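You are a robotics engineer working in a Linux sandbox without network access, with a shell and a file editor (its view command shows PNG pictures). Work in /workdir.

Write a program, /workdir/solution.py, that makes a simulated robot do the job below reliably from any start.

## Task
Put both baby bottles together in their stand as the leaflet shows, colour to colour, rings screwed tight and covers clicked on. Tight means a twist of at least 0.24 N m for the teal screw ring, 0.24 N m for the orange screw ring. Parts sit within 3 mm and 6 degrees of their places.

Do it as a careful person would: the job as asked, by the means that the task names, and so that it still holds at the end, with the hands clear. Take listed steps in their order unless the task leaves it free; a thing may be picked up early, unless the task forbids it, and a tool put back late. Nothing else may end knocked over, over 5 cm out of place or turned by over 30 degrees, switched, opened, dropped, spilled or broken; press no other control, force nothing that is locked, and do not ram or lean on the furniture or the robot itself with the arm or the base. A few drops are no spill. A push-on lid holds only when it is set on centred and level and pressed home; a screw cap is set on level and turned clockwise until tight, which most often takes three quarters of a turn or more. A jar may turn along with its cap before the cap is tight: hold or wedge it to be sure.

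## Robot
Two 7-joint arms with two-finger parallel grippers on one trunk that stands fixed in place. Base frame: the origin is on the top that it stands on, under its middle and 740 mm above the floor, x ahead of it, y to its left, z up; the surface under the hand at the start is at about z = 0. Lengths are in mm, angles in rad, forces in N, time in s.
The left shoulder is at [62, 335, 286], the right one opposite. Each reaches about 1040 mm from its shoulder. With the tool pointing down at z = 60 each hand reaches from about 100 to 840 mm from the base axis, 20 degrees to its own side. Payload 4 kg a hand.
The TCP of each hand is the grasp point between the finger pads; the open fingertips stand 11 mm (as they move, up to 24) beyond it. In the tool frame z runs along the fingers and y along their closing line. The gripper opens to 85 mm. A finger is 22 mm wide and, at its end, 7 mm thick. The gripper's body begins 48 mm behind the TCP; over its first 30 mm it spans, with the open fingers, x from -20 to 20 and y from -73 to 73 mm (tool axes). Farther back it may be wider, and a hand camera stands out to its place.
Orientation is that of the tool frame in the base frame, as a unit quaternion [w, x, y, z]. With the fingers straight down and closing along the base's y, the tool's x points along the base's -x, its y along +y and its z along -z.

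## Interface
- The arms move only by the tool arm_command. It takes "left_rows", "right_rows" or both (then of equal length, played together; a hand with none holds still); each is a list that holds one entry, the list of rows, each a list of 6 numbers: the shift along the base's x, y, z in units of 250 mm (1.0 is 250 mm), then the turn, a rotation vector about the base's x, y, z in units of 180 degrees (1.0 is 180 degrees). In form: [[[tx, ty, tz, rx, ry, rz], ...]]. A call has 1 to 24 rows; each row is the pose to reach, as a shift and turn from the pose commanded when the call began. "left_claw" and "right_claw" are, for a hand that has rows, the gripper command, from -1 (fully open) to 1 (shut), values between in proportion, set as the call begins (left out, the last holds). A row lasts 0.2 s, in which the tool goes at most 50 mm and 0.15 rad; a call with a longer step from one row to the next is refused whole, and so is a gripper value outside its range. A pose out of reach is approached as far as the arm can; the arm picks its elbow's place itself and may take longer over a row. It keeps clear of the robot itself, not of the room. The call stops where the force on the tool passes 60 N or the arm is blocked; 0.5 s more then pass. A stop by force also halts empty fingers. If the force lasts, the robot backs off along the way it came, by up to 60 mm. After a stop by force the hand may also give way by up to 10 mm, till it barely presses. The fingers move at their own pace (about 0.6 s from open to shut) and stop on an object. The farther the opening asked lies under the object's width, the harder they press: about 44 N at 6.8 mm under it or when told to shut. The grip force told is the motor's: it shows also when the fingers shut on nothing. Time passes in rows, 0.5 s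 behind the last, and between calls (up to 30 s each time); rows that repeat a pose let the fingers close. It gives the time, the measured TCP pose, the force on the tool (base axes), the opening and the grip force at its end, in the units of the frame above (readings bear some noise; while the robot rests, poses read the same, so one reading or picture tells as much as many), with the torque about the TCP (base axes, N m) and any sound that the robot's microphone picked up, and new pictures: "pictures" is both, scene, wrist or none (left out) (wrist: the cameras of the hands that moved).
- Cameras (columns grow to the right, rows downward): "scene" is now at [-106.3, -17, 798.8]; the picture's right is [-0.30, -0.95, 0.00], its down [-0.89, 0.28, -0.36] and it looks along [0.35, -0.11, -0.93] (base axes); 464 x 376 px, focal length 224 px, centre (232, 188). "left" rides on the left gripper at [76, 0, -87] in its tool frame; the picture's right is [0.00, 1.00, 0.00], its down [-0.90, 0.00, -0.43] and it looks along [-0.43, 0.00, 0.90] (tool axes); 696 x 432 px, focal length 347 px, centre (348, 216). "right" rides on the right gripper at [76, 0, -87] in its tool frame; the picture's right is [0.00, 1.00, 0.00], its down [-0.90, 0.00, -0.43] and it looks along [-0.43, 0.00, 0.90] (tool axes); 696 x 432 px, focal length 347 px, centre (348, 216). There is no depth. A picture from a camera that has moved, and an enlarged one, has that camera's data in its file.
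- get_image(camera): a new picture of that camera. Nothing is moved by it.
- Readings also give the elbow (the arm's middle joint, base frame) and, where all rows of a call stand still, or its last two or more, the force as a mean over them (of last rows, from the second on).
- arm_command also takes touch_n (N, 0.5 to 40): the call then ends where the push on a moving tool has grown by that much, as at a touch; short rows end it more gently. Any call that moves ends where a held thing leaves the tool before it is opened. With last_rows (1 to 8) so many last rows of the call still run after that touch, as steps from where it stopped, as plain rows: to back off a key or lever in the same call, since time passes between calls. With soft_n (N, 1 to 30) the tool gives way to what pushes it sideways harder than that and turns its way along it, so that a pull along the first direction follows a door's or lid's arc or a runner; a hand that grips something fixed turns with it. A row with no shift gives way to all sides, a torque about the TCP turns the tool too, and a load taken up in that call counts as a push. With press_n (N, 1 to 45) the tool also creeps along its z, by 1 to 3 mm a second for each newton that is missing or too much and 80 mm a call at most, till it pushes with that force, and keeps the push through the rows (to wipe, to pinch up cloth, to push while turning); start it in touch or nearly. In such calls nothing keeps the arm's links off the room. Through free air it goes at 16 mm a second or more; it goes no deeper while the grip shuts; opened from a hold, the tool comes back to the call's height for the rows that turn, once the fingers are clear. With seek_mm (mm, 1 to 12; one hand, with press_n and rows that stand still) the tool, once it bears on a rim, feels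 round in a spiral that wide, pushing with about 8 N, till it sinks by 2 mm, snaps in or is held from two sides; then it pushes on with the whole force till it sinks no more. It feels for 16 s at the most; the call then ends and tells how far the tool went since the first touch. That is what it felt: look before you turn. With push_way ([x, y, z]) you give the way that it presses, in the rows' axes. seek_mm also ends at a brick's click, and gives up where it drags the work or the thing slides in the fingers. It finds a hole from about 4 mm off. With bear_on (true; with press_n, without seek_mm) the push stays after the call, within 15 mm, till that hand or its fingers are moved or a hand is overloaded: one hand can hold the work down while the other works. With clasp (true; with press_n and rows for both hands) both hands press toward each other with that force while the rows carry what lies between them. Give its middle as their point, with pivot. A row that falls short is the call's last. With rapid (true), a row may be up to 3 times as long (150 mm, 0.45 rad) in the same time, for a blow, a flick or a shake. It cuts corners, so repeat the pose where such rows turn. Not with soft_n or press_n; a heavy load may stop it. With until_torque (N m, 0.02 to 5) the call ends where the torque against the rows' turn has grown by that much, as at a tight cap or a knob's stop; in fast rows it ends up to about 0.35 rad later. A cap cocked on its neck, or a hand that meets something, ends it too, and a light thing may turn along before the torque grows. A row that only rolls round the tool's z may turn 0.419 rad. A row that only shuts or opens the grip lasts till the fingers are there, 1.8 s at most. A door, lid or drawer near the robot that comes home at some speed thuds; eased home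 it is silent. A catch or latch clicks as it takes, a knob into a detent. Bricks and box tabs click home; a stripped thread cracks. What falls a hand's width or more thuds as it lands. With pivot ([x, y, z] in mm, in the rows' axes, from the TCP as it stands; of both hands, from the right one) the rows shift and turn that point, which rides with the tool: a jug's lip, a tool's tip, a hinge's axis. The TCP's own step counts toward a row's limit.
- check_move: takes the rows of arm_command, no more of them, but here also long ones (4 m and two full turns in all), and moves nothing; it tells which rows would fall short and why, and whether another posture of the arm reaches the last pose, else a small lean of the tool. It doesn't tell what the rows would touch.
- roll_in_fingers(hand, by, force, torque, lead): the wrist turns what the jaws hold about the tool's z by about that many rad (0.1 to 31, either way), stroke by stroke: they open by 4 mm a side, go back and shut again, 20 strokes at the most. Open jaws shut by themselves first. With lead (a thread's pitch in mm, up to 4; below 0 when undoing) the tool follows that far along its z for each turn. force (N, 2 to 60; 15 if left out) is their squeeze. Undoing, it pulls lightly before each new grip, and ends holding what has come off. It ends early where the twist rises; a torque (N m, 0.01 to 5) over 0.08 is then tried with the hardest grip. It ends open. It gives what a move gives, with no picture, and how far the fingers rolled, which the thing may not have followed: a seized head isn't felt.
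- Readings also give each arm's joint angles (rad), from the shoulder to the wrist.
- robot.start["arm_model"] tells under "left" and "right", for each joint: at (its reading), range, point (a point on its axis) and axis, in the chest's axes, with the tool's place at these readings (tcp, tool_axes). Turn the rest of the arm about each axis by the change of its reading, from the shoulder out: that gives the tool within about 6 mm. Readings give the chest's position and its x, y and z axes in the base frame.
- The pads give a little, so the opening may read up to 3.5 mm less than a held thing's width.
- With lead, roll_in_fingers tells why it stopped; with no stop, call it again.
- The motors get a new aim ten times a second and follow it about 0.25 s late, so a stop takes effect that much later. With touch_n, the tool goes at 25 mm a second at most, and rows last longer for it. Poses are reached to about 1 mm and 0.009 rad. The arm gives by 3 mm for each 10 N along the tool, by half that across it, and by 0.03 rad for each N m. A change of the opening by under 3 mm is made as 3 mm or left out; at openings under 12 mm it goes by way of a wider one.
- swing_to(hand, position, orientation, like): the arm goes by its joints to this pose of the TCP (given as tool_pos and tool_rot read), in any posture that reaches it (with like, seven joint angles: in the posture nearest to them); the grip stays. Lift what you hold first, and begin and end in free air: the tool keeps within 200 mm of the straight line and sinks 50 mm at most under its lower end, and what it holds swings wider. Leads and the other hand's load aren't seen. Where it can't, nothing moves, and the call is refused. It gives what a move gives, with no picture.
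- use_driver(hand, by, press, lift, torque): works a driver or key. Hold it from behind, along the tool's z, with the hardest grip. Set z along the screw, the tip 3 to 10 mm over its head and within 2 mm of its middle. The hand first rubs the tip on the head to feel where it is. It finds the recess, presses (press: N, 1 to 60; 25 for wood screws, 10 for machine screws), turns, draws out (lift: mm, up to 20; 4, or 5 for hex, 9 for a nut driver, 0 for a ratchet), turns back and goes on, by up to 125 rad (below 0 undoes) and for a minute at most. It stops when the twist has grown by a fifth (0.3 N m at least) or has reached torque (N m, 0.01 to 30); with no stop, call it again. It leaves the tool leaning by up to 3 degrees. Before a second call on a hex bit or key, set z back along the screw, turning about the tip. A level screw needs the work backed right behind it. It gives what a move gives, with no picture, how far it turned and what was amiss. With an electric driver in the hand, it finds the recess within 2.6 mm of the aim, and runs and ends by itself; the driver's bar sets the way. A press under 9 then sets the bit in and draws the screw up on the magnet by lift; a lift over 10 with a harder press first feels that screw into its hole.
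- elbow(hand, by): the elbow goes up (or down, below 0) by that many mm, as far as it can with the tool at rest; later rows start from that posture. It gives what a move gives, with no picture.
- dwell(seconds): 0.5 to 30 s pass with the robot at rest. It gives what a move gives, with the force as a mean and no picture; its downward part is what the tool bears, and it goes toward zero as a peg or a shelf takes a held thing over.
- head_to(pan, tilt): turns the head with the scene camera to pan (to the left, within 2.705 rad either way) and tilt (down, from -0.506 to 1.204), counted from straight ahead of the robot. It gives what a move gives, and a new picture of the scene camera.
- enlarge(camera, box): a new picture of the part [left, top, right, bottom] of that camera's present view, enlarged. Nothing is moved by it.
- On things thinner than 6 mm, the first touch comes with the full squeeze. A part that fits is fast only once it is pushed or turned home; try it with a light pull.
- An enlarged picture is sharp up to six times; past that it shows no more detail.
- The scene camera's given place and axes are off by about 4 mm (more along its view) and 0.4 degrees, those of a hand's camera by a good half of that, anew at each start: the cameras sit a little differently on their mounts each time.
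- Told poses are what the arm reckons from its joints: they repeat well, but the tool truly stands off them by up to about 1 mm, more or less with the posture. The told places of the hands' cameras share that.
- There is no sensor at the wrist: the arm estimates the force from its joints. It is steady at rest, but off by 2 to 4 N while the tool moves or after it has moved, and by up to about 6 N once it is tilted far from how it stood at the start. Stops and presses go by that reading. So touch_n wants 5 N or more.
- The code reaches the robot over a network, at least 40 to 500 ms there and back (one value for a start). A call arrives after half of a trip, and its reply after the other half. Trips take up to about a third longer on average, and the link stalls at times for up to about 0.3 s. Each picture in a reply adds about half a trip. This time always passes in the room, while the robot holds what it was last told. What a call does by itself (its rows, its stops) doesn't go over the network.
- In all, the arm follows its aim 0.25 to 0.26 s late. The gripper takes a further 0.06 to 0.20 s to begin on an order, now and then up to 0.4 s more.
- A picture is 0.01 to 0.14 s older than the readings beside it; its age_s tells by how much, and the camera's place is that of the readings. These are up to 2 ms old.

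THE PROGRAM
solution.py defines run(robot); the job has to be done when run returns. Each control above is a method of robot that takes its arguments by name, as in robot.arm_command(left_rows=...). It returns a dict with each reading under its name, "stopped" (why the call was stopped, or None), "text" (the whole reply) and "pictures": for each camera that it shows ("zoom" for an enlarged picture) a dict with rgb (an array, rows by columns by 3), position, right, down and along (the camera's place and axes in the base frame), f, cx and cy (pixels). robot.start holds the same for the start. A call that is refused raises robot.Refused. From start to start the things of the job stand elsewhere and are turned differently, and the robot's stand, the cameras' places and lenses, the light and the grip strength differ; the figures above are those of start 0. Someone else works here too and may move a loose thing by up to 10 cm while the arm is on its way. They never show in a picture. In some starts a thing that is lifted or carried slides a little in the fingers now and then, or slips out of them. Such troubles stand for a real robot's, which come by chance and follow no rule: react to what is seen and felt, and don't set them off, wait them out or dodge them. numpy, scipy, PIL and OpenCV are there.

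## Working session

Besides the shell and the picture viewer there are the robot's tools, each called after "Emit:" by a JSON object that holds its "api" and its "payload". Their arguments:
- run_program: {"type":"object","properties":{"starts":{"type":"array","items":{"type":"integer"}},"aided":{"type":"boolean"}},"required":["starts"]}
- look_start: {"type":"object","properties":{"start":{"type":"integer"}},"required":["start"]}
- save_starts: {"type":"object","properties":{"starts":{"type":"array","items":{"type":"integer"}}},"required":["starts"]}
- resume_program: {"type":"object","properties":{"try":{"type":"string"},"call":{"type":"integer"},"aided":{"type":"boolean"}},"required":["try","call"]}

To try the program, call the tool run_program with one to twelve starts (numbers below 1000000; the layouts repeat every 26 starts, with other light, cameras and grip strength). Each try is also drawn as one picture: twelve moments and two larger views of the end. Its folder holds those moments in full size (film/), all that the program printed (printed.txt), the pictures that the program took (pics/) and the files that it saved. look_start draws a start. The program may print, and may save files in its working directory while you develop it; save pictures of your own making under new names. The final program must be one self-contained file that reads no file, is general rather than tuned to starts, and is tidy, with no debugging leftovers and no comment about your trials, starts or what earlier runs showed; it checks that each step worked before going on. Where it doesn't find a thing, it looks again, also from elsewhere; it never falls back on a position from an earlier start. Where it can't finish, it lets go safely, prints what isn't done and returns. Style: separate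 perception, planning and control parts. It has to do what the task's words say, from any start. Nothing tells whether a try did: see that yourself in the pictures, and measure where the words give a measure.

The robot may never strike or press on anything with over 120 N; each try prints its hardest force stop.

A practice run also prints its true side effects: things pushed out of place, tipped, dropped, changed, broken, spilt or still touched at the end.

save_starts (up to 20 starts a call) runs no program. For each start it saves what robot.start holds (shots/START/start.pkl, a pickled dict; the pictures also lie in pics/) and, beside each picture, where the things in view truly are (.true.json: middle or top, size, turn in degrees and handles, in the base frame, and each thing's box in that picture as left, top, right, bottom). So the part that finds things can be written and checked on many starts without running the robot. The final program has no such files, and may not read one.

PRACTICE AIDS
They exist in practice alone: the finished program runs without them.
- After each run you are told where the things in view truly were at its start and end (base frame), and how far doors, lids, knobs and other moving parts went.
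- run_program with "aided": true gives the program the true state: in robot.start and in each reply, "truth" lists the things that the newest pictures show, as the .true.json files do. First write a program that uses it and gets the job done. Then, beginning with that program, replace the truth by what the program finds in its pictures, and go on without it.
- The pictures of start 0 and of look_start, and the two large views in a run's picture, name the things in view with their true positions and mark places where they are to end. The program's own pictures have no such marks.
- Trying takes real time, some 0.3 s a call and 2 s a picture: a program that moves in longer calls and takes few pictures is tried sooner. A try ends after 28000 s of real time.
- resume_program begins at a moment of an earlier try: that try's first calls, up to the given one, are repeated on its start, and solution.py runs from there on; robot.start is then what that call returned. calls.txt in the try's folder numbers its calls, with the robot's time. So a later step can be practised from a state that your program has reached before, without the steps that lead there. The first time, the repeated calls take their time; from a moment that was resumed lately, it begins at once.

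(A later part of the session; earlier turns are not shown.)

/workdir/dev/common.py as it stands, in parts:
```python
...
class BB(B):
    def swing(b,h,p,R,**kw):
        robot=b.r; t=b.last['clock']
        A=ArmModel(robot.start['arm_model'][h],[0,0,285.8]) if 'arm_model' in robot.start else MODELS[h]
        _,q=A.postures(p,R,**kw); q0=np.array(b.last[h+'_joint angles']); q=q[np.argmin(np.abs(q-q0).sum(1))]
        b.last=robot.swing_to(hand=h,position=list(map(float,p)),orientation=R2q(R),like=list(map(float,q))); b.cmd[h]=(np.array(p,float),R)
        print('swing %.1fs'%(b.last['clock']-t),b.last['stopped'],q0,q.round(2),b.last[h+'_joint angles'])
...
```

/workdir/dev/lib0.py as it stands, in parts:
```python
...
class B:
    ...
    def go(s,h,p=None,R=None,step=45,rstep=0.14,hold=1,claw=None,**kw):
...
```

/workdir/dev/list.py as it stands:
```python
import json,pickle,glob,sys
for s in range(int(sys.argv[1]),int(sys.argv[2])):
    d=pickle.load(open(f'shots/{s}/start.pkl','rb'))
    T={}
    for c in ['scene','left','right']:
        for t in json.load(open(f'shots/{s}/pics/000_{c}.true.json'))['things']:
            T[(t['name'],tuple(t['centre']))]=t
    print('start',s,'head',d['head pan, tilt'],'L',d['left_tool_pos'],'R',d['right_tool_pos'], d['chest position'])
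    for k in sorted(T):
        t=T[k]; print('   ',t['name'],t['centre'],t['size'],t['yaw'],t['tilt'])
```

```bash
cd /workdir; ls; ls dev runs; cat dev/lib0.py dev/kin1.py dev/common.py dev/body.py
```

```text
dev
pics
runs
shots
solution.py
start0
view
dev:
body.py
common.py
kin0.py
kin1.py
lib0.py
list.py
mont.py
ortho.py
t.py

runs:
002_start1
004_start0
005_start0
006_start0
007_start0
008_start10
009_start10
010_start10
011_start10
012_start10
013_start10
import numpy as np, math, pickle
from scipy.spatial.transform import Rotation as Rot
def q2R(q): return Rot.from_quat([q[1],q[2],q[3],q[0]]).as_matrix()
def R2q(R):
    x,y,z,w=Rot.from_matrix(R).as_quat(); return [float(w),float(x),float(y),float(z)]
def Rz(a): return Rot.from_rotvec([0,0,a]).as_matrix()
def Ry(a): return Rot.from_rotvec([0,a,0]).as_matrix()
def Rx(a): return Rot.from_rotvec([a,0,0]).as_matrix()
DOWN=np.diag([-1.,1,-1])
class B:
    def __init__(s,robot):
        s.r=robot; s.last=robot.start
        s.cmd={h:(np.array(robot.start[h+'_tool_pos']),q2R(robot.start[h+'_tool_rot'])) for h in('left','right')}
    def meas(s,h): return np.array(s.last[h+'_tool_pos']),q2R(s.last[h+'_tool_rot'])
    def go(s,h,p=None,R=None,step=45,rstep=0.14,hold=1,claw=None,**kw):
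        p0,R0=s.cmd[h]
        p=p0 if p is None else np.array(p,float); R=R0 if R is None else R
        rv=Rot.from_matrix(R@R0.T).as_rotvec(); d=p-p0
        n=max(1,int(math.ceil(max(np.linalg.norm(d)/step,np.linalg.norm(rv)/rstep))))
        if n+hold>24:
            s.go(h,p0+d/2,Rot.from_rotvec(rv/2).as_matrix()@R0,step,rstep,0,claw); return s.go(h,p,R,step,rstep,hold,claw,**kw)
        rows=[list(map(float,np.r_[d*min(1,k/n)/250,rv*min(1,k/n)/math.pi])) for k in range(1,n+hold+1)]
        a={h+'_rows':[rows]}
        if claw is not None: a[h+'_claw']=claw
        s.last=s.r.arm_command(**a,**kw)
        s.cmd[h]=(p,R)
        if s.last['stopped']: print('STOPPED',s.last['stopped'][:110]); s.cmd[h]=s.meas(h)
        elif np.linalg.norm(s.meas(h)[0]-p)>4 and not kw.get('press_n'): print('SHORT',[l for l in s.last['text'].split('\n') if not l.startswith(('left_','right_','chest'))]); s.cmd[h]=s.meas(h)
        return s.last
def rot_about(axis, angle):
    """Rotation matrices about one unit axis, for an array of angles."""
    x, y, z = axis
    k = np.array([[0, -z, y], [z, 0, -x], [-y, x, 0.0]])
    angle = np.asarray(angle, float)[..., None, None]
    return np.eye(3) + np.sin(angle) * k + (1 - np.cos(angle)) * (k @ k)
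X,Y,Z=np.eye(3)
def unit(v):
    v=np.asarray(v,float); return v/np.maximum(np.linalg.norm(v,axis=-1,keepdims=True),1e-12)
def wrap(a): return (a+np.pi)%(2*np.pi)-np.pi
class ArmModel:
    def __init__(self, model, chest):
        turn, shift, points, axes = np.eye(3), np.array(chest, float), [], []
        for at, point, axis in zip(model["at"], np.array(model["point"]), unit(model["axis"])):
            points.append(turn @ point + shift)
            axes.append(turn @ axis)
            back = rot_about(axis, -at)
            shift = shift + turn @ (point - back @ point)
            turn = turn @ back
        self.points, self.axes = np.array(points), np.array(axes)
        self.tcp = turn @ model["tcp"] + shift
        self.tool = Rot.from_matrix(turn @ np.array(model["tool_axes"]).T).as_matrix()
        self.low, self.high = np.array(model["range"]).T
        self.signs = np.sign(self.axes.sum(axis=1))
        self.shoulder = np.r_[self.points[0, :2], self.points[1, 2]]
        heights = np.r_[self.points[[1, 3, 5], 2], self.tcp[2]]
        self.upper, self.fore, self.hand = np.diff(heights)
    def forward(self, q):
        q = np.atleast_2d(q)
        turn, shift = np.tile(np.eye(3), (len(q), 1, 1)), np.zeros((len(q), 3))
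        points, axes = np.empty((len(q), 7, 3)), np.empty((len(q), 7, 3))
        for j in range(7):
            points[:, j] = turn @ self.points[j] + shift
            axes[:, j] = turn @ self.axes[j]
            turn = turn @ rot_about(self.axes[j], q[:, j])
            shift = points[:, j] - turn @ self.points[j]
        return turn @ self.tcp + shift, turn @ self.tool, points, axes
    def follow(self, q, pos, rot, rounds=6):
        q = np.array(np.atleast_2d(q))
        for k in range(rounds + 1):
            p, r, points, axes = self.forward(q)
            miss = np.c_[pos - p, 300 * Rot.from_matrix(rot @ r.transpose(0, 2, 1)).as_rotvec()]
            if k == rounds: break
            jac = np.concatenate([np.cross(axes, p[:, None] - points), 300 * axes], axis=2)
            gram = jac.transpose(0, 2, 1) @ jac + 100 * np.eye(6)
            q += np.clip((jac @ np.linalg.solve(gram, miss[..., None]))[..., 0], -0.3, 0.3)
        return q, np.linalg.norm(miss, axis=1)
    def postures(self, pos, rot, swivels=(0,-0.5,0.5,-1,1), margin=0.1):
        pos, rot = np.reshape(pos, (-1, 3)), np.reshape(rot, (-1, 3, 3))
        line = pos - self.hand * rot[:, :, 2] - self.shoulder
        far = np.linalg.norm(line, axis=1)
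        bend = np.arccos(np.clip((far**2 - self.upper**2 - self.fore**2) / (2 * self.upper * self.fore), -1, 1))
        near = np.flatnonzero((bend > 0.2) & (bend < self.high[3]))
        index, swivel, back, flip = (g.ravel() for g in np.meshgrid(near, swivels, (1, -1), (1, -1), indexing="ij"))
        if not len(index): return index, np.zeros((0,7))
        line, far, bend = line[index], far[index], bend[index]
        along = unit(line); up = unit(Z - along[:, 2:] * along)
        lift = np.arcsin(self.fore * np.sin(bend) / far)[:, None]
        out = np.cos(swivel)[:, None] * up + np.sin(swivel)[:, None] * np.cross(along, up)
        upper = np.cos(lift) * along + np.sin(lift) * out
        t1, t2 = np.arctan2(back * upper[:, 1], back * upper[:, 0]), back * np.arccos(upper[:, 2])
        turn = rot_about(Z, t1) @ rot_about(Y, t2)
        fore = np.einsum("nji,nj->ni", turn, line - self.upper * upper)
        t3 = np.arctan2(fore[:, 1], fore[:, 0])
        turn = turn @ rot_about(Z, t3) @ rot_about(Y, bend)
        m = turn.transpose(0, 2, 1) @ rot[index] @ self.tool.T
        t5, t6 = np.arctan2(flip * m[:, 1, 2], flip * m[:, 0, 2]), flip * np.arccos(np.clip(m[:, 2, 2], -1, 1))
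        t7 = np.arctan2(flip * m[:, 2, 1], -flip * m[:, 2, 0])
        q = np.c_[t1, t2, t3, bend, t5, t6, t7] * self.signs
        keep = self.room(q) > margin - 0.05
        index = index[keep]
        if not len(index): return index, np.zeros((0,7))
        q, miss = self.follow(q[keep], pos[index], rot[index], 4)
        keep = (miss < 1) & (self.room(q) > margin)
        return index[keep], q[keep]
    def room(self, q):
        return np.minimum(q - self.low, self.high - q).min(axis=-1)
CAM=np.array([76,0,-87.]); CA=np.array([[0,1,0],[-0.9017,0,-0.4323],[-0.4323,0,0.9017]]).T
def campose(pos,target,up):
    pos=np.array(pos,float)
    a=np.array(target,float)-pos; a/=np.linalg.norm(a)
    r=np.cross(a,up); r/=np.linalg.norm(r); d=np.cross(a,r)
    R=np.c_[r,d,a]@CA.T
    R=Rot.from_matrix(R).as_matrix()
    return np.array(pos)-R@CAM,R
class BB(B):
    def swing(b,h,p,R,**kw):
        robot=b.r; t=b.last['clock']
        A=ArmModel(robot.start['arm_model'][h],[0,0,285.8]) if 'arm_model' in robot.start else MODELS[h]
        _,q=A.postures(p,R,**kw); q0=np.array(b.last[h+'_joint angles']); q=q[np.argmin(np.abs(q-q0).sum(1))]
        b.last=robot.swing_to(hand=h,position=list(map(float,p)),orientation=R2q(R),like=list(map(float,q))); b.cmd[h]=(np.array(p,float),R)
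        print('swing %.1fs'%(b.last['clock']-t),b.last['stopped'],q0,q.round(2),b.last[h+'_joint angles'])
    def zoom(b,c,P,half):
        robot=b.r
        if c=='scene': pic=robot.start['pictures']['scene'] if 'scene' in robot.start['pictures'] else robot.get_image(camera=c)['pictures'][c]; asp=1.234
        else:
            p,R=b.meas(c); A=R@CA; pic=dict(position=p+R@CAM,right=A[:,0],down=A[:,1],along=A[:,2],f=347,cx=348,cy=216); asp=1.6
        v=np.array(P)-pic['position']; z=v@pic['along']
        u=pic['cx']+pic['f']*(v@pic['right'])/z; w=pic['cy']+pic['f']*(v@pic['down'])/z
        h=half*pic['f']/z
        return robot.enlarge(camera=c,box=[max(0,int(u-h*asp)),max(0,int(w-h)),min(int(2*pic['cx']),int(u+h*asp)),min(int(2*pic['cy']),int(w+h))])
    def show(b,h,tag):
        r=b.last; print(tag,'t',r['clock'],'p',r[h+'_tool_pos'],'w',r[h+'_width'],'g',r[h+'_grip_force'],'F',r[h+'_ft_force'],'T',r[h+'_torque'],{k:v for k,v in r.items() if not k.startswith(('left','right','chest','head','truth','pictures','text','clock','stopped','the left','hardest','stops so'))})
def tip(w): return 24.3-57.15*(1-np.sqrt(1-(w/114.3-0.1)**2))
def cl(w): return float(1-w/42.5)
def find(b,name,near):
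    T=[t for t in b.last['truth'] if t['name']==name]
    return min(T,key=lambda t:np.hypot(*(np.array(t['centre'][:2])-near))) if T else None
ARM0={'left': {'at': [0.28711, 0.38642, -0.38537, 1.38265, 0.14416, 1.39993, 2.47086], 'range': [[-3.05433, 3.05433], [-2.19911, 2.19911], [-3.05433, 3.05433], [0.03491, 2.53073], [-3.05433, 3.05433], [-2.04204, 2.04204], [-3.05433, 3.05433]], 'point': [[60.0, 330.0, -128.3], [61.5, 335.2, 0.0], [139.4, 318.8, 194.9], [211.6, 291.3, 390.7], [368.7, 158.6, 356.2], [450.3, 93.5, 338.2], [450.3, 93.4, 170.7]], 'axis': [[0.0, 0.0, -1.0], [0.2831, 0.9591, 0.0], [0.3615, -0.1067, 0.9262], [0.5962, 0.7902, -0.1417], [0.7718, -0.6128, -0.1699], [0.6218, 0.7832, -0.0001], [0.0001, -0.0002, -1.0]], 'slides': [False, False, False, False, False, False, False], 'tcp': [450.3, 93.3, 28.7], 'tool_axes': [[-1.0, 0.0003, -0.0001], [0.0003, 1.0, -0.0002], [0.0001, -0.0002, -1.0]]}, 'right': {'at': [0.28519, 0.52622, 0.90617, 1.46992, -0.41748, 1.34705, -2.49425], 'range': [[-3.05433, 3.05433], [-2.19911, 2.19911], [-3.05433, 3.05433], [0.03491, 2.53073], [-3.05433, 3.05433], [-2.04204, 2.04204], [-3.05433, 3.05433]], 'point': [[60.0, -330.0, -128.3], [61.5, -335.2, 0.0], [164.7, -311.6, 182.0], [269.1, -276.8, 361.4], [434.4, -394.4, 312.8], [516.9, -456.5, 289.4], [517.1, -456.5, 121.9]], 'axis': [[0.0, 0.0, 1.0], [-0.2813, 0.9596, 0.0], [-0.4819, -0.1413, -0.8648], [0.4797, 0.7833, -0.3953], [-0.7781, 0.588, 0.221], [0.6029, 0.7978, 0.0002], [-0.0008, 0.0004, 1.0]], 'slides': [False, False, False, False, False, False, False], 'tcp': [517.3, -456.5, -20.1], 'tool_axes': [[-1.0, -0.0002, -0.0008], [-0.0002, 1.0, -0.0004], [0.0008, -0.0004, -1.0]]}}
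MODELS={h:ArmModel(ARM0[h],[0,0,285.8]) for h in ARM0}
def run(robot):
    b=BB(robot); h='right'
    def rep(tag):
        b.cmd[h]=b.meas(h); R=b.cmd[h][1]; r=b.last; T={t['name'][:9]:t for t in b.last.get('truth',[])}
        print(tag,'%.2f'%np.arctan2(-R[1,0],-R[0,0]),r['right_tool_pos'],'F',r['right_ft_force'][2],'Tr',r['right_torque'][2],'Tl',r['left_torque'][2],r['left_ft_force'],[(T[k]['centre'][2],T[k]['yaw']) for k in('teal star','teal scre') if k in T],r['stopped'] or '',[l for l in r['text'].split('\n') if not l.startswith(('left','right','chest','head','clock','hardest','stops so'))])
    def turn(a,n,dz=0,**k):
        rows=[[0,0,dz*(i+1)/n/250,0,0,-a*(i+1)/n/np.pi] for i in range(n)]
        b.last=robot.arm_command(right_rows=[rows],pictures='wrist',**k); rep('turn')
    def back():
        b.go(h,claw=cl(64),hold=3); rep('open')
        for k in range(2):
            p,R=b.meas(h); b.cmd[h]=(p,R)
            b.go(h,[586,-62.5,121.5],Rz(2.6)@R,rstep=0.149); rep('back')
        b.go(h,[586,-62.5,121.5],hold=3); rep('back')
        b.go(h,claw=1,hold=4); rep('grip')
    az=np.radians(-36); pit=np.radians(6); u=np.array([np.cos(az),np.sin(az),0])
    zt=u*np.cos(pit)-Z*np.sin(pit); xt=u*np.sin(pit)+Z*np.cos(pit); R=np.c_[xt,np.cross(zt,xt),zt]
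    p=np.array([586.5,-62.5,62])-zt*10
    b.go(h,claw=cl(64),hold=3); rep('open')
    b.go('left',[400,60,330]); b.swing('left',p-zt*90+[0,0,130],R); b.go('left',p-zt*70); b.go('left',p,step=15,hold=2,pictures='both'); b.show('left','at')
    b.go('left',claw=cl(47),hold=5); b.show('left','hold')
    back()
    turn(3.5,24,-2.2)
    for i in range(7): turn(0.25,3,-0.16)
    back()
    for i in range(18): turn(0.25,3,-0.16)
    b.go(h,claw=cl(64),hold=3); rep('open')
```

View /workdir/start0/pics/000_scene.png

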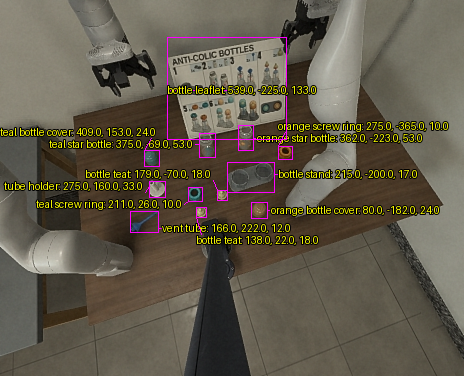

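```bash
cd /workdir; python - <<'E'
s=open('dev/body.py').read()
s=s.replace("np.radians(-36)","np.radians(-28)").replace("b.swing('left',p-zt*90+[0,0,130],R); b.go('left',p-zt*70)","b.swing('left',p-zt*55+[0,0,130],R,margin=0.03); b.go('left',p-zt*62+[0,0,60]);b.go('left',p-zt*62)")
open('dev/body.py','w').write(s)
E
cat dev/lib0.py dev/kin1.py dev/common.py dev/body.py > solution.py; tail -20 runs/010_start10/calls.txt | cut -c1-200; python dev/list.py 10 11
```

```text
55 95.4 s arm_command
56 96.9 s arm_command
57 98.0 s arm_command
58 99.7 s arm_command
59 101.3 s arm_command
60 103.5 s arm_command
61 104.9 s arm_command
62 106.5 s arm_command
63 108.2 s arm_command
64 109.8 s arm_command
65 111.2 s arm_command
66 114.3 s arm_command
67 116.0 s arm_command
68 117.7 s arm_command
69 119.5 s arm_command
70 121.2 s arm_command
71 123.0 s arm_command
72 124.7 s arm_command
73 126.4 s arm_command
74 128.1 s arm_command
start 10 head [-0.154, 0.871] L [446.9, 107.2, 298.6] R [480.4, -253.7, 251.6] [-0.0, 0.0, 285.9]
    bottle leaflet [484.0, 292.0, 133.0] [420.0, 193.0, 265.0] 2.0 0
    bottle stand [633.0, -60.0, 17.0] [180.0, 84.0, 34.0] 3.0 0
    bottle teat [493.0, -132.0, 18.0] [38.0, 38.0, 36.0] 29.0 0
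    bottle teat [696.0, -200.0, 18.0] [38.0, 38.0, 36.0] 73.0 0
    orange bottle cover [750.0, 40.0, 24.0] [54.0, 54.0, 47.0] 55.0 0
    orange screw ring [779.0, -207.0, 10.0] [53.0, 53.0, 20.0] 11.0 0
    orange star bottle [579.0, 115.0, 53.0] [54.0, 54.0, 106.0] -22.0 0
    teal bottle cover [196.0, -163.0, 24.0] [54.0, 54.0, 47.0] -51.0 0
    teal screw ring [606.0, -221.0, 10.0] [53.0, 53.0, 20.0] -96.0 0
    teal star bottle [339.0, -102.0, 53.0] [54.0, 54.0, 106.0] 89.0 0
    tube holder [240.0, -25.0, 33.0] [60.0, 60.0, 66.0] -90.0 0
    vent tube [433.0, 38.0, 12.0] [38.0, 38.0, 106.0] 42.0 80
    vent tube [834.0, -63.0, 12.0] [38.0, 38.0, 106.0] -17.0 80
```

Emit:
{"api": "resume_program", "payload": {"try": "runs/010_start10", "call": 74, "aided": true}}

```text
start 10: the program ran to its end; ended at 214 s after 44 calls; force stops 0; side effects: fb bottle teal is still touched; picture: runs/014_start10/film.png
truly, at the start (base frame, mm): bottle stand middle [633.0, -60.0, 17.0], turned 3.0 degrees; teal star bottle middle [339.0, -102.0, 53.0], turned 89.0 degrees; vent tube middle [433.0, 38.0, 12.0], turned 42.0 degrees; bottle teat middle [696.0, -200.0, 18.0], turned 73.0 degrees; orange star bottle middle [579.0, 115.0, 53.0], turned -22.0 degrees; vent tube middle [834.0, -63.0, 12.0], turned -17.0 degrees; bottle teat middle [493.0, -132.0, 18.0], turned 29.0 degrees; teal screw ring middle [606.0, -221.0, 10.0], turned -96.0 degrees; teal bottle cover middle [196.0, -163.0, 24.0], turned -51.0 degrees; orange screw ring middle [779.0, -207.0, 10.0], turned 11.0 degrees; orange bottle cover middle [750.0, 40.0, 24.0], turned 55.0 degrees; bottle leaflet middle [484.0, 292.0, 133.0], turned 2.0 degrees; tube holder middle [240.0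, -25.0, 33.0], turned -90.0 degrees
truly, at the end (base frame, mm): bottle stand middle [634.0, -60.0, 17.0], turned 3.0 degrees; teal star bottle middle [587.0, -63.0, 60.0], turned 90.0 degrees; vent tube middle [587.0, -63.0, 74.0], turned 143.0 degrees; bottle teat middle [696.0, -200.0, 18.0], turned 73.0 degrees; orange star bottle middle [579.0, 115.0, 53.0], turned -22.0 degrees; vent tube middle [834.0, -63.0, 12.0], turned -17.0 degrees; bottle teat middle [587.0, -63.0, 133.0], turned 30.0 degrees; teal screw ring middle [587.0, -63.0, 111.0], turned 115.0 degrees; teal bottle cover middle [196.0, -163.0, 24.0], turned -51.0 degrees; orange screw ring middle [779.0, -207.0, 10.0], turned 11.0 degrees; orange bottle cover middle [750.0, 40.0, 24.0], turned 55.0 degrees; tube holder middle [240.0, -25.0, 33.0], turned -90.0 degrees; bottle leaflet middle [484.0, 292.0, 133.0], turned 2.0 degrees; tube holder middle [960.0, -25.0, 33.0], turned -90.0 degrees
, 7.0)]  []
back -3.05 [585.9, -62.4, 121.2] F 0.6 Tr -0.09 Tl 0.23 [-0.5, -0.5, 3.4] [(60.0, -18.0), (111.0, 7.0)]  []
back -0.45 [586.0, -62.8, 121.7] F 0.5 Tr 0.01 Tl 0.22 [-0.4, -0.4, 3.3] [(60.0, -18.0), (111.0, 7.0)]  []
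back -0.45 [585.9, -62.7, 122.2] F 0.6 Tr 0.0 Tl 0.24 [-0.4, -0.4, 3.3] [(60.0, -18.0), (111.0, 7.0)]  []
grip -0.45 [586.4, -62.1, 122.2] F 0.2 Tr -0.01 Tl 0.12 [-1.5, -1.5, 3.0] [(60.0, -18.0), (110.0, 7.0)]  []
turn -0.68 [586.0, -62.0, 122.0] F 0.2 Tr 0.53 Tl -0.21 [-0.7, -1.9, 2.9] [(60.0, -28.0), (110.0, -3.0)]  []
turn -0.93 [586.4, -62.8, 122.2] F 0.7 Tr 0.56 Tl -0.53 [-0.4, 0.1, 2.7] [(60.0, -42.0), (110.0, -18.0)]  []
turn -1.20 [585.9, -62.5, 121.8] F -0.1 Tr 0.16 Tl -0.07 [0.5, -0.7, 2.2] [(60.0, -57.0), (110.0, -33.0)]  []
turn -1.43 [585.9, -62.3, 121.8] F 3.4 Tr 0.51 Tl -0.29 [1.3, 0.3, 1.4] [(60.0, -71.0), (110.0, -46.0)]  []
turn -1.69 [585.4, -62.8, 121.6] F 1.0 Tr 0.49 Tl -0.11 [0.5, 0.3, 2.2] [(60.0, -85.0), (110.0, -61.0)]  []
turn -1.94 [585.4, -62.4, 121.7] F 4.3 Tr 0.37 Tl -0.12 [0.8, 1.8, 2.1] [(60.0, -100.0), (110.0, -75.0)]  []
turn -2.18 [584.9, -62.1, 121.8] F 3.8 Tr 0.55 Tl -0.16 [1.8, 0.5, 2.0] [(60.0, -114.0), (110.0, -89.0)]  []
turn -2.44 [585.6, -62.2, 121.8] F 1.6 Tr 0.14 Tl 0.0 [1.6, 0.9, 2.4] [(60.0, -129.0), (110.0, -104.0)]  []
turn -2.69 [585.1, -61.7, 121.9] F 5.3 Tr 0.14 Tl -0.16 [3.1, 0.6, 1.7] [(60.0, -143.0), (110.0, -118.0)]  []
turn -2.93 [585.2, -61.5, 121.9] F 4.5 Tr 0.57 Tl -0.32 [3.2, 1.0, 2.1] [(60.0, -156.0), (110.0, -132.0)]  []
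turn 3.09 [586.1, -61.9, 121.9] F 5.2 Tr 0.24 Tl -0.09 [2.7, 2.3, 2.2] [(60.0, -171.0), (110.0, -147.0)]  []
turn 2.85 [585.0, -61.3, 121.8] F 4.6 Tr 0.41 Tl -0.06 [1.6, 0.8, 0.9] [(60.0, 175.0), (110.0, -160.0)]  []
turn 2.60 [586.0, -61.9, 121.8] F 6.5 Tr 0.57 Tl -0.29 [2.3, 0.5, 2.7] [(60.0, 161.0), (110.0, -175.0)]  []
turn 2.35 [586.0, -61.4, 121.7] F 4.9 Tr 0.32 Tl 0.0 [2.3, 0.2, 1.9] [(60.0, 146.0), (110.0, 171.0)]  []
turn 2.10 [586.2, -61.4, 121.7] F 4.4 Tr 0.51 Tl -0.33 [1.0, 0.5, 2.1] [(60.0, 132.0), (110.0, 157.0)]  []
turn 1.85 [586.7, -60.8, 121.9] F 5.5 Tr 0.56 Tl -0.08 [-0.6, 0.2, 1.8] [(60.0, 118.0), (110.0, 142.0)]  []
turn 1.60 [586.8, -60.8, 121.9] F 5.0 Tr 0.37 Tl -0.19 [-0.3, 0.2, 2.7] [(60.0, 103.0), (110.0, 128.0)]  []
turn 1.35 [586.8, -61.2, 121.9] F 4.5 Tr 0.61 Tl -0.29 [-1.8, -1.3, 1.9] [(60.0, 89.0), (110.0, 114.0)]  []
open 1.35 [586.9, -60.8, 121.9] F 0.3 Tr -0.02 Tl 0.26 [-1.2, -0.1, 2.2] [(60.0, 90.0), (111.0, 115.0)]  []
```

```bash
cd /workdir; cut -c1-260 runs/014_start10/printed.txt | head -30
```

```text
open 0.68 [586.6, -62.0, 123.1] F -0.4 Tr 0.02 Tl 0.06 [0.1, -0.3, 0.3] [(61.0, 67.0), (113.0, -62.0)]  []
swing 9.3s None [ 0.963  0.311  0.417  1.431 -0.127  1.436  2.595] [1.27 1.   0.59 2.37 2.81 1.41 2.63] [1.272, 1.011, 0.592, 2.367, 2.801, 1.415, 2.628]
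at t 145.0 p [578.1, -58.3, 63.3] w 85.1 g 0.1 F [-1.8, -0.3, 1.6] T [0.1, 0.17, 0.3] {}
hold t 147.3 p [577.9, -58.2, 63.4] w 52.1 g 16.1 F [-1.9, -0.3, 1.9] T [0.11, 0.21, 0.31] {}
open 0.68 [586.6, -62.0, 123.1] F -0.3 Tr 0.01 Tl 0.31 [-2.0, -0.2, 1.8] [(61.0, 68.0), (113.0, -62.0)]  []
SHORT ['clock: 153.3', "right joints allow a turn about the tool's z of: [3.316, -4.014]", 'head pan, tilt: [-0.154, 0.871]', 'hardest press of base, trunk or arm so far: 45 N', 'stops so far: 1']
back -3.00 [584.6, -62.9, 116.8] F -1.3 Tr -0.03 Tl 0.3 [-2.1, -0.2, 2.1] [(61.0, 68.0), (113.0, -62.0)]  []
back -0.40 [586.3, -63.2, 120.2] F -0.6 Tr 0.03 Tl 0.31 [-2.0, -0.3, 1.9] [(61.0, 68.0), (113.0, -62.0)]  []
back -0.40 [586.1, -62.1, 122.3] F -1.1 Tr -0.12 Tl 0.29 [-1.9, -0.2, 1.8] [(61.0, 68.0), (113.0, -62.0)]  []
grip -0.40 [585.3, -61.6, 122.0] F -0.4 Tr -0.15 Tl 0.33 [-1.9, -0.2, 1.8] [(61.0, 68.0), (113.0, -62.0)]  []
turn 2.39 [585.8, -61.9, 120.4] F -0.3 Tr 0.24 Tl 0.17 [-2.8, -2.1, 2.0] [(61.0, 53.0), (111.0, 104.0)]  []
turn 2.15 [585.7, -61.4, 120.2] F 0.5 Tr 0.5 Tl -0.45 [-1.1, -1.1, 2.4] [(60.0, 48.0), (111.0, 90.0)]  []
turn 1.90 [586.0, -62.0, 120.0] F 0.4 Tr 0.64 Tl -0.56 [-0.9, -0.2, 1.1] [(60.0, 40.0), (111.0, 77.0)]  []
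turn 1.64 [586.2, -62.0, 119.8] F 1.9 Tr 0.24 Tl -0.04 [-2.6, -1.1, 0.9] [(60.0, 29.0), (110.0, 62.0)]  []
turn 1.40 [585.5, -61.1, 119.7] F 1.4 Tr 0.52 Tl -0.31 [-1.5, -1.8, 1.8] [(60.0, 24.0), (110.0, 49.0)]  []
turn 1.14 [586.2, -61.7, 119.4] F 0.7 Tr 0.22 Tl -0.06 [-2.4, -0.7, 0.9] [(60.0, 9.0), (110.0, 34.0)]  []
turn 0.89 [586.0, -61.0, 119.5] F 2.2 Tr 0.6 Tl -0.34 [-0.6, -0.5, 1.9] [(60.0, -5.0), (110.0, 20.0)]  []
turn 0.65 [585.9, -61.8, 119.1] F 4.2 Tr 0.66 Tl -0.09 [-3.4, -1.9, 1.2] [(60.0, -19.0), (110.0, 6.0)]  []
open 0.63 [585.6, -61.9, 118.1] F -0.4 Tr 0.07 Tl 0.21 [0.0, -0.3, 3.1] [(60.0, -18.0), (111.0, 7.0)]  []
back -3.05 [585.9, -62.4, 121.2] F 0.6 Tr -0.09 Tl 0.23 [-0.5, -0.5, 3.4] [(60.0, -18.0), (111.0, 7.0)]  []
back -0.45 [586.0, -62.8, 121.7] F 0.5 Tr 0.01 Tl 0.22 [-0.4, -0.4, 3.3] [(60.0, -18.0), (111.0, 7.0)]  []
back -0.45 [585.9, -62.7, 122.2] F 0.6 Tr 0.0 Tl 0.24 [-0.4, -0.4, 3.3] [(60.0, -18.0), (111.0, 7.0)]  []
grip -0.45 [586.4, -62.1, 122.2] F 0.2 Tr -0.01 Tl 0.12 [-1.5, -1.5, 3.0] [(60.0, -18.0), (110.0, 7.0)]  []
turn -0.68 [586.0, -62.0, 122.0] F 0.2 Tr 0.53 Tl -0.21 [-0.7, -1.9, 2.9] [(60.0, -28.0), (110.0, -3.0)]  []
turn -0.93 [586.4, -62.8, 122.2] F 0.7 Tr 0.56 Tl -0.53 [-0.4, 0.1, 2.7] [(60.0, -42.0), (110.0, -18.0)]  []
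turn -1.20 [585.9, -62.5, 121.8] F -0.1 Tr 0.16 Tl -0.07 [0.5, -0.7, 2.2] [(60.0, -57.0), (110.0, -33.0)]  []
turn -1.43 [585.9, -62.3, 121.8] F 3.4 Tr 0.51 Tl -0.29 [1.3, 0.3, 1.4] [(60.0, -71.0), (110.0, -46.0)]  []
turn -1.69 [585.4, -62.8, 121.6] F 1.0 Tr 0.49 Tl -0.11 [0.5, 0.3, 2.2] [(60.0, -85.0), (110.0, -61.0)]  []
turn -1.94 [585.4, -62.4, 121.7] F 4.3 Tr 0.37 Tl -0.12 [0.8, 1.8, 2.1] [(60.0, -100.0), (110.0, -75.0)]  []
turn -2.18 [584.9, -62.1, 121.8] F 3.8 Tr 0.55 Tl -0.16 [1.8, 0.5, 2.0] [(60.0, -114.0), (110.0, -89.0)]  []
```

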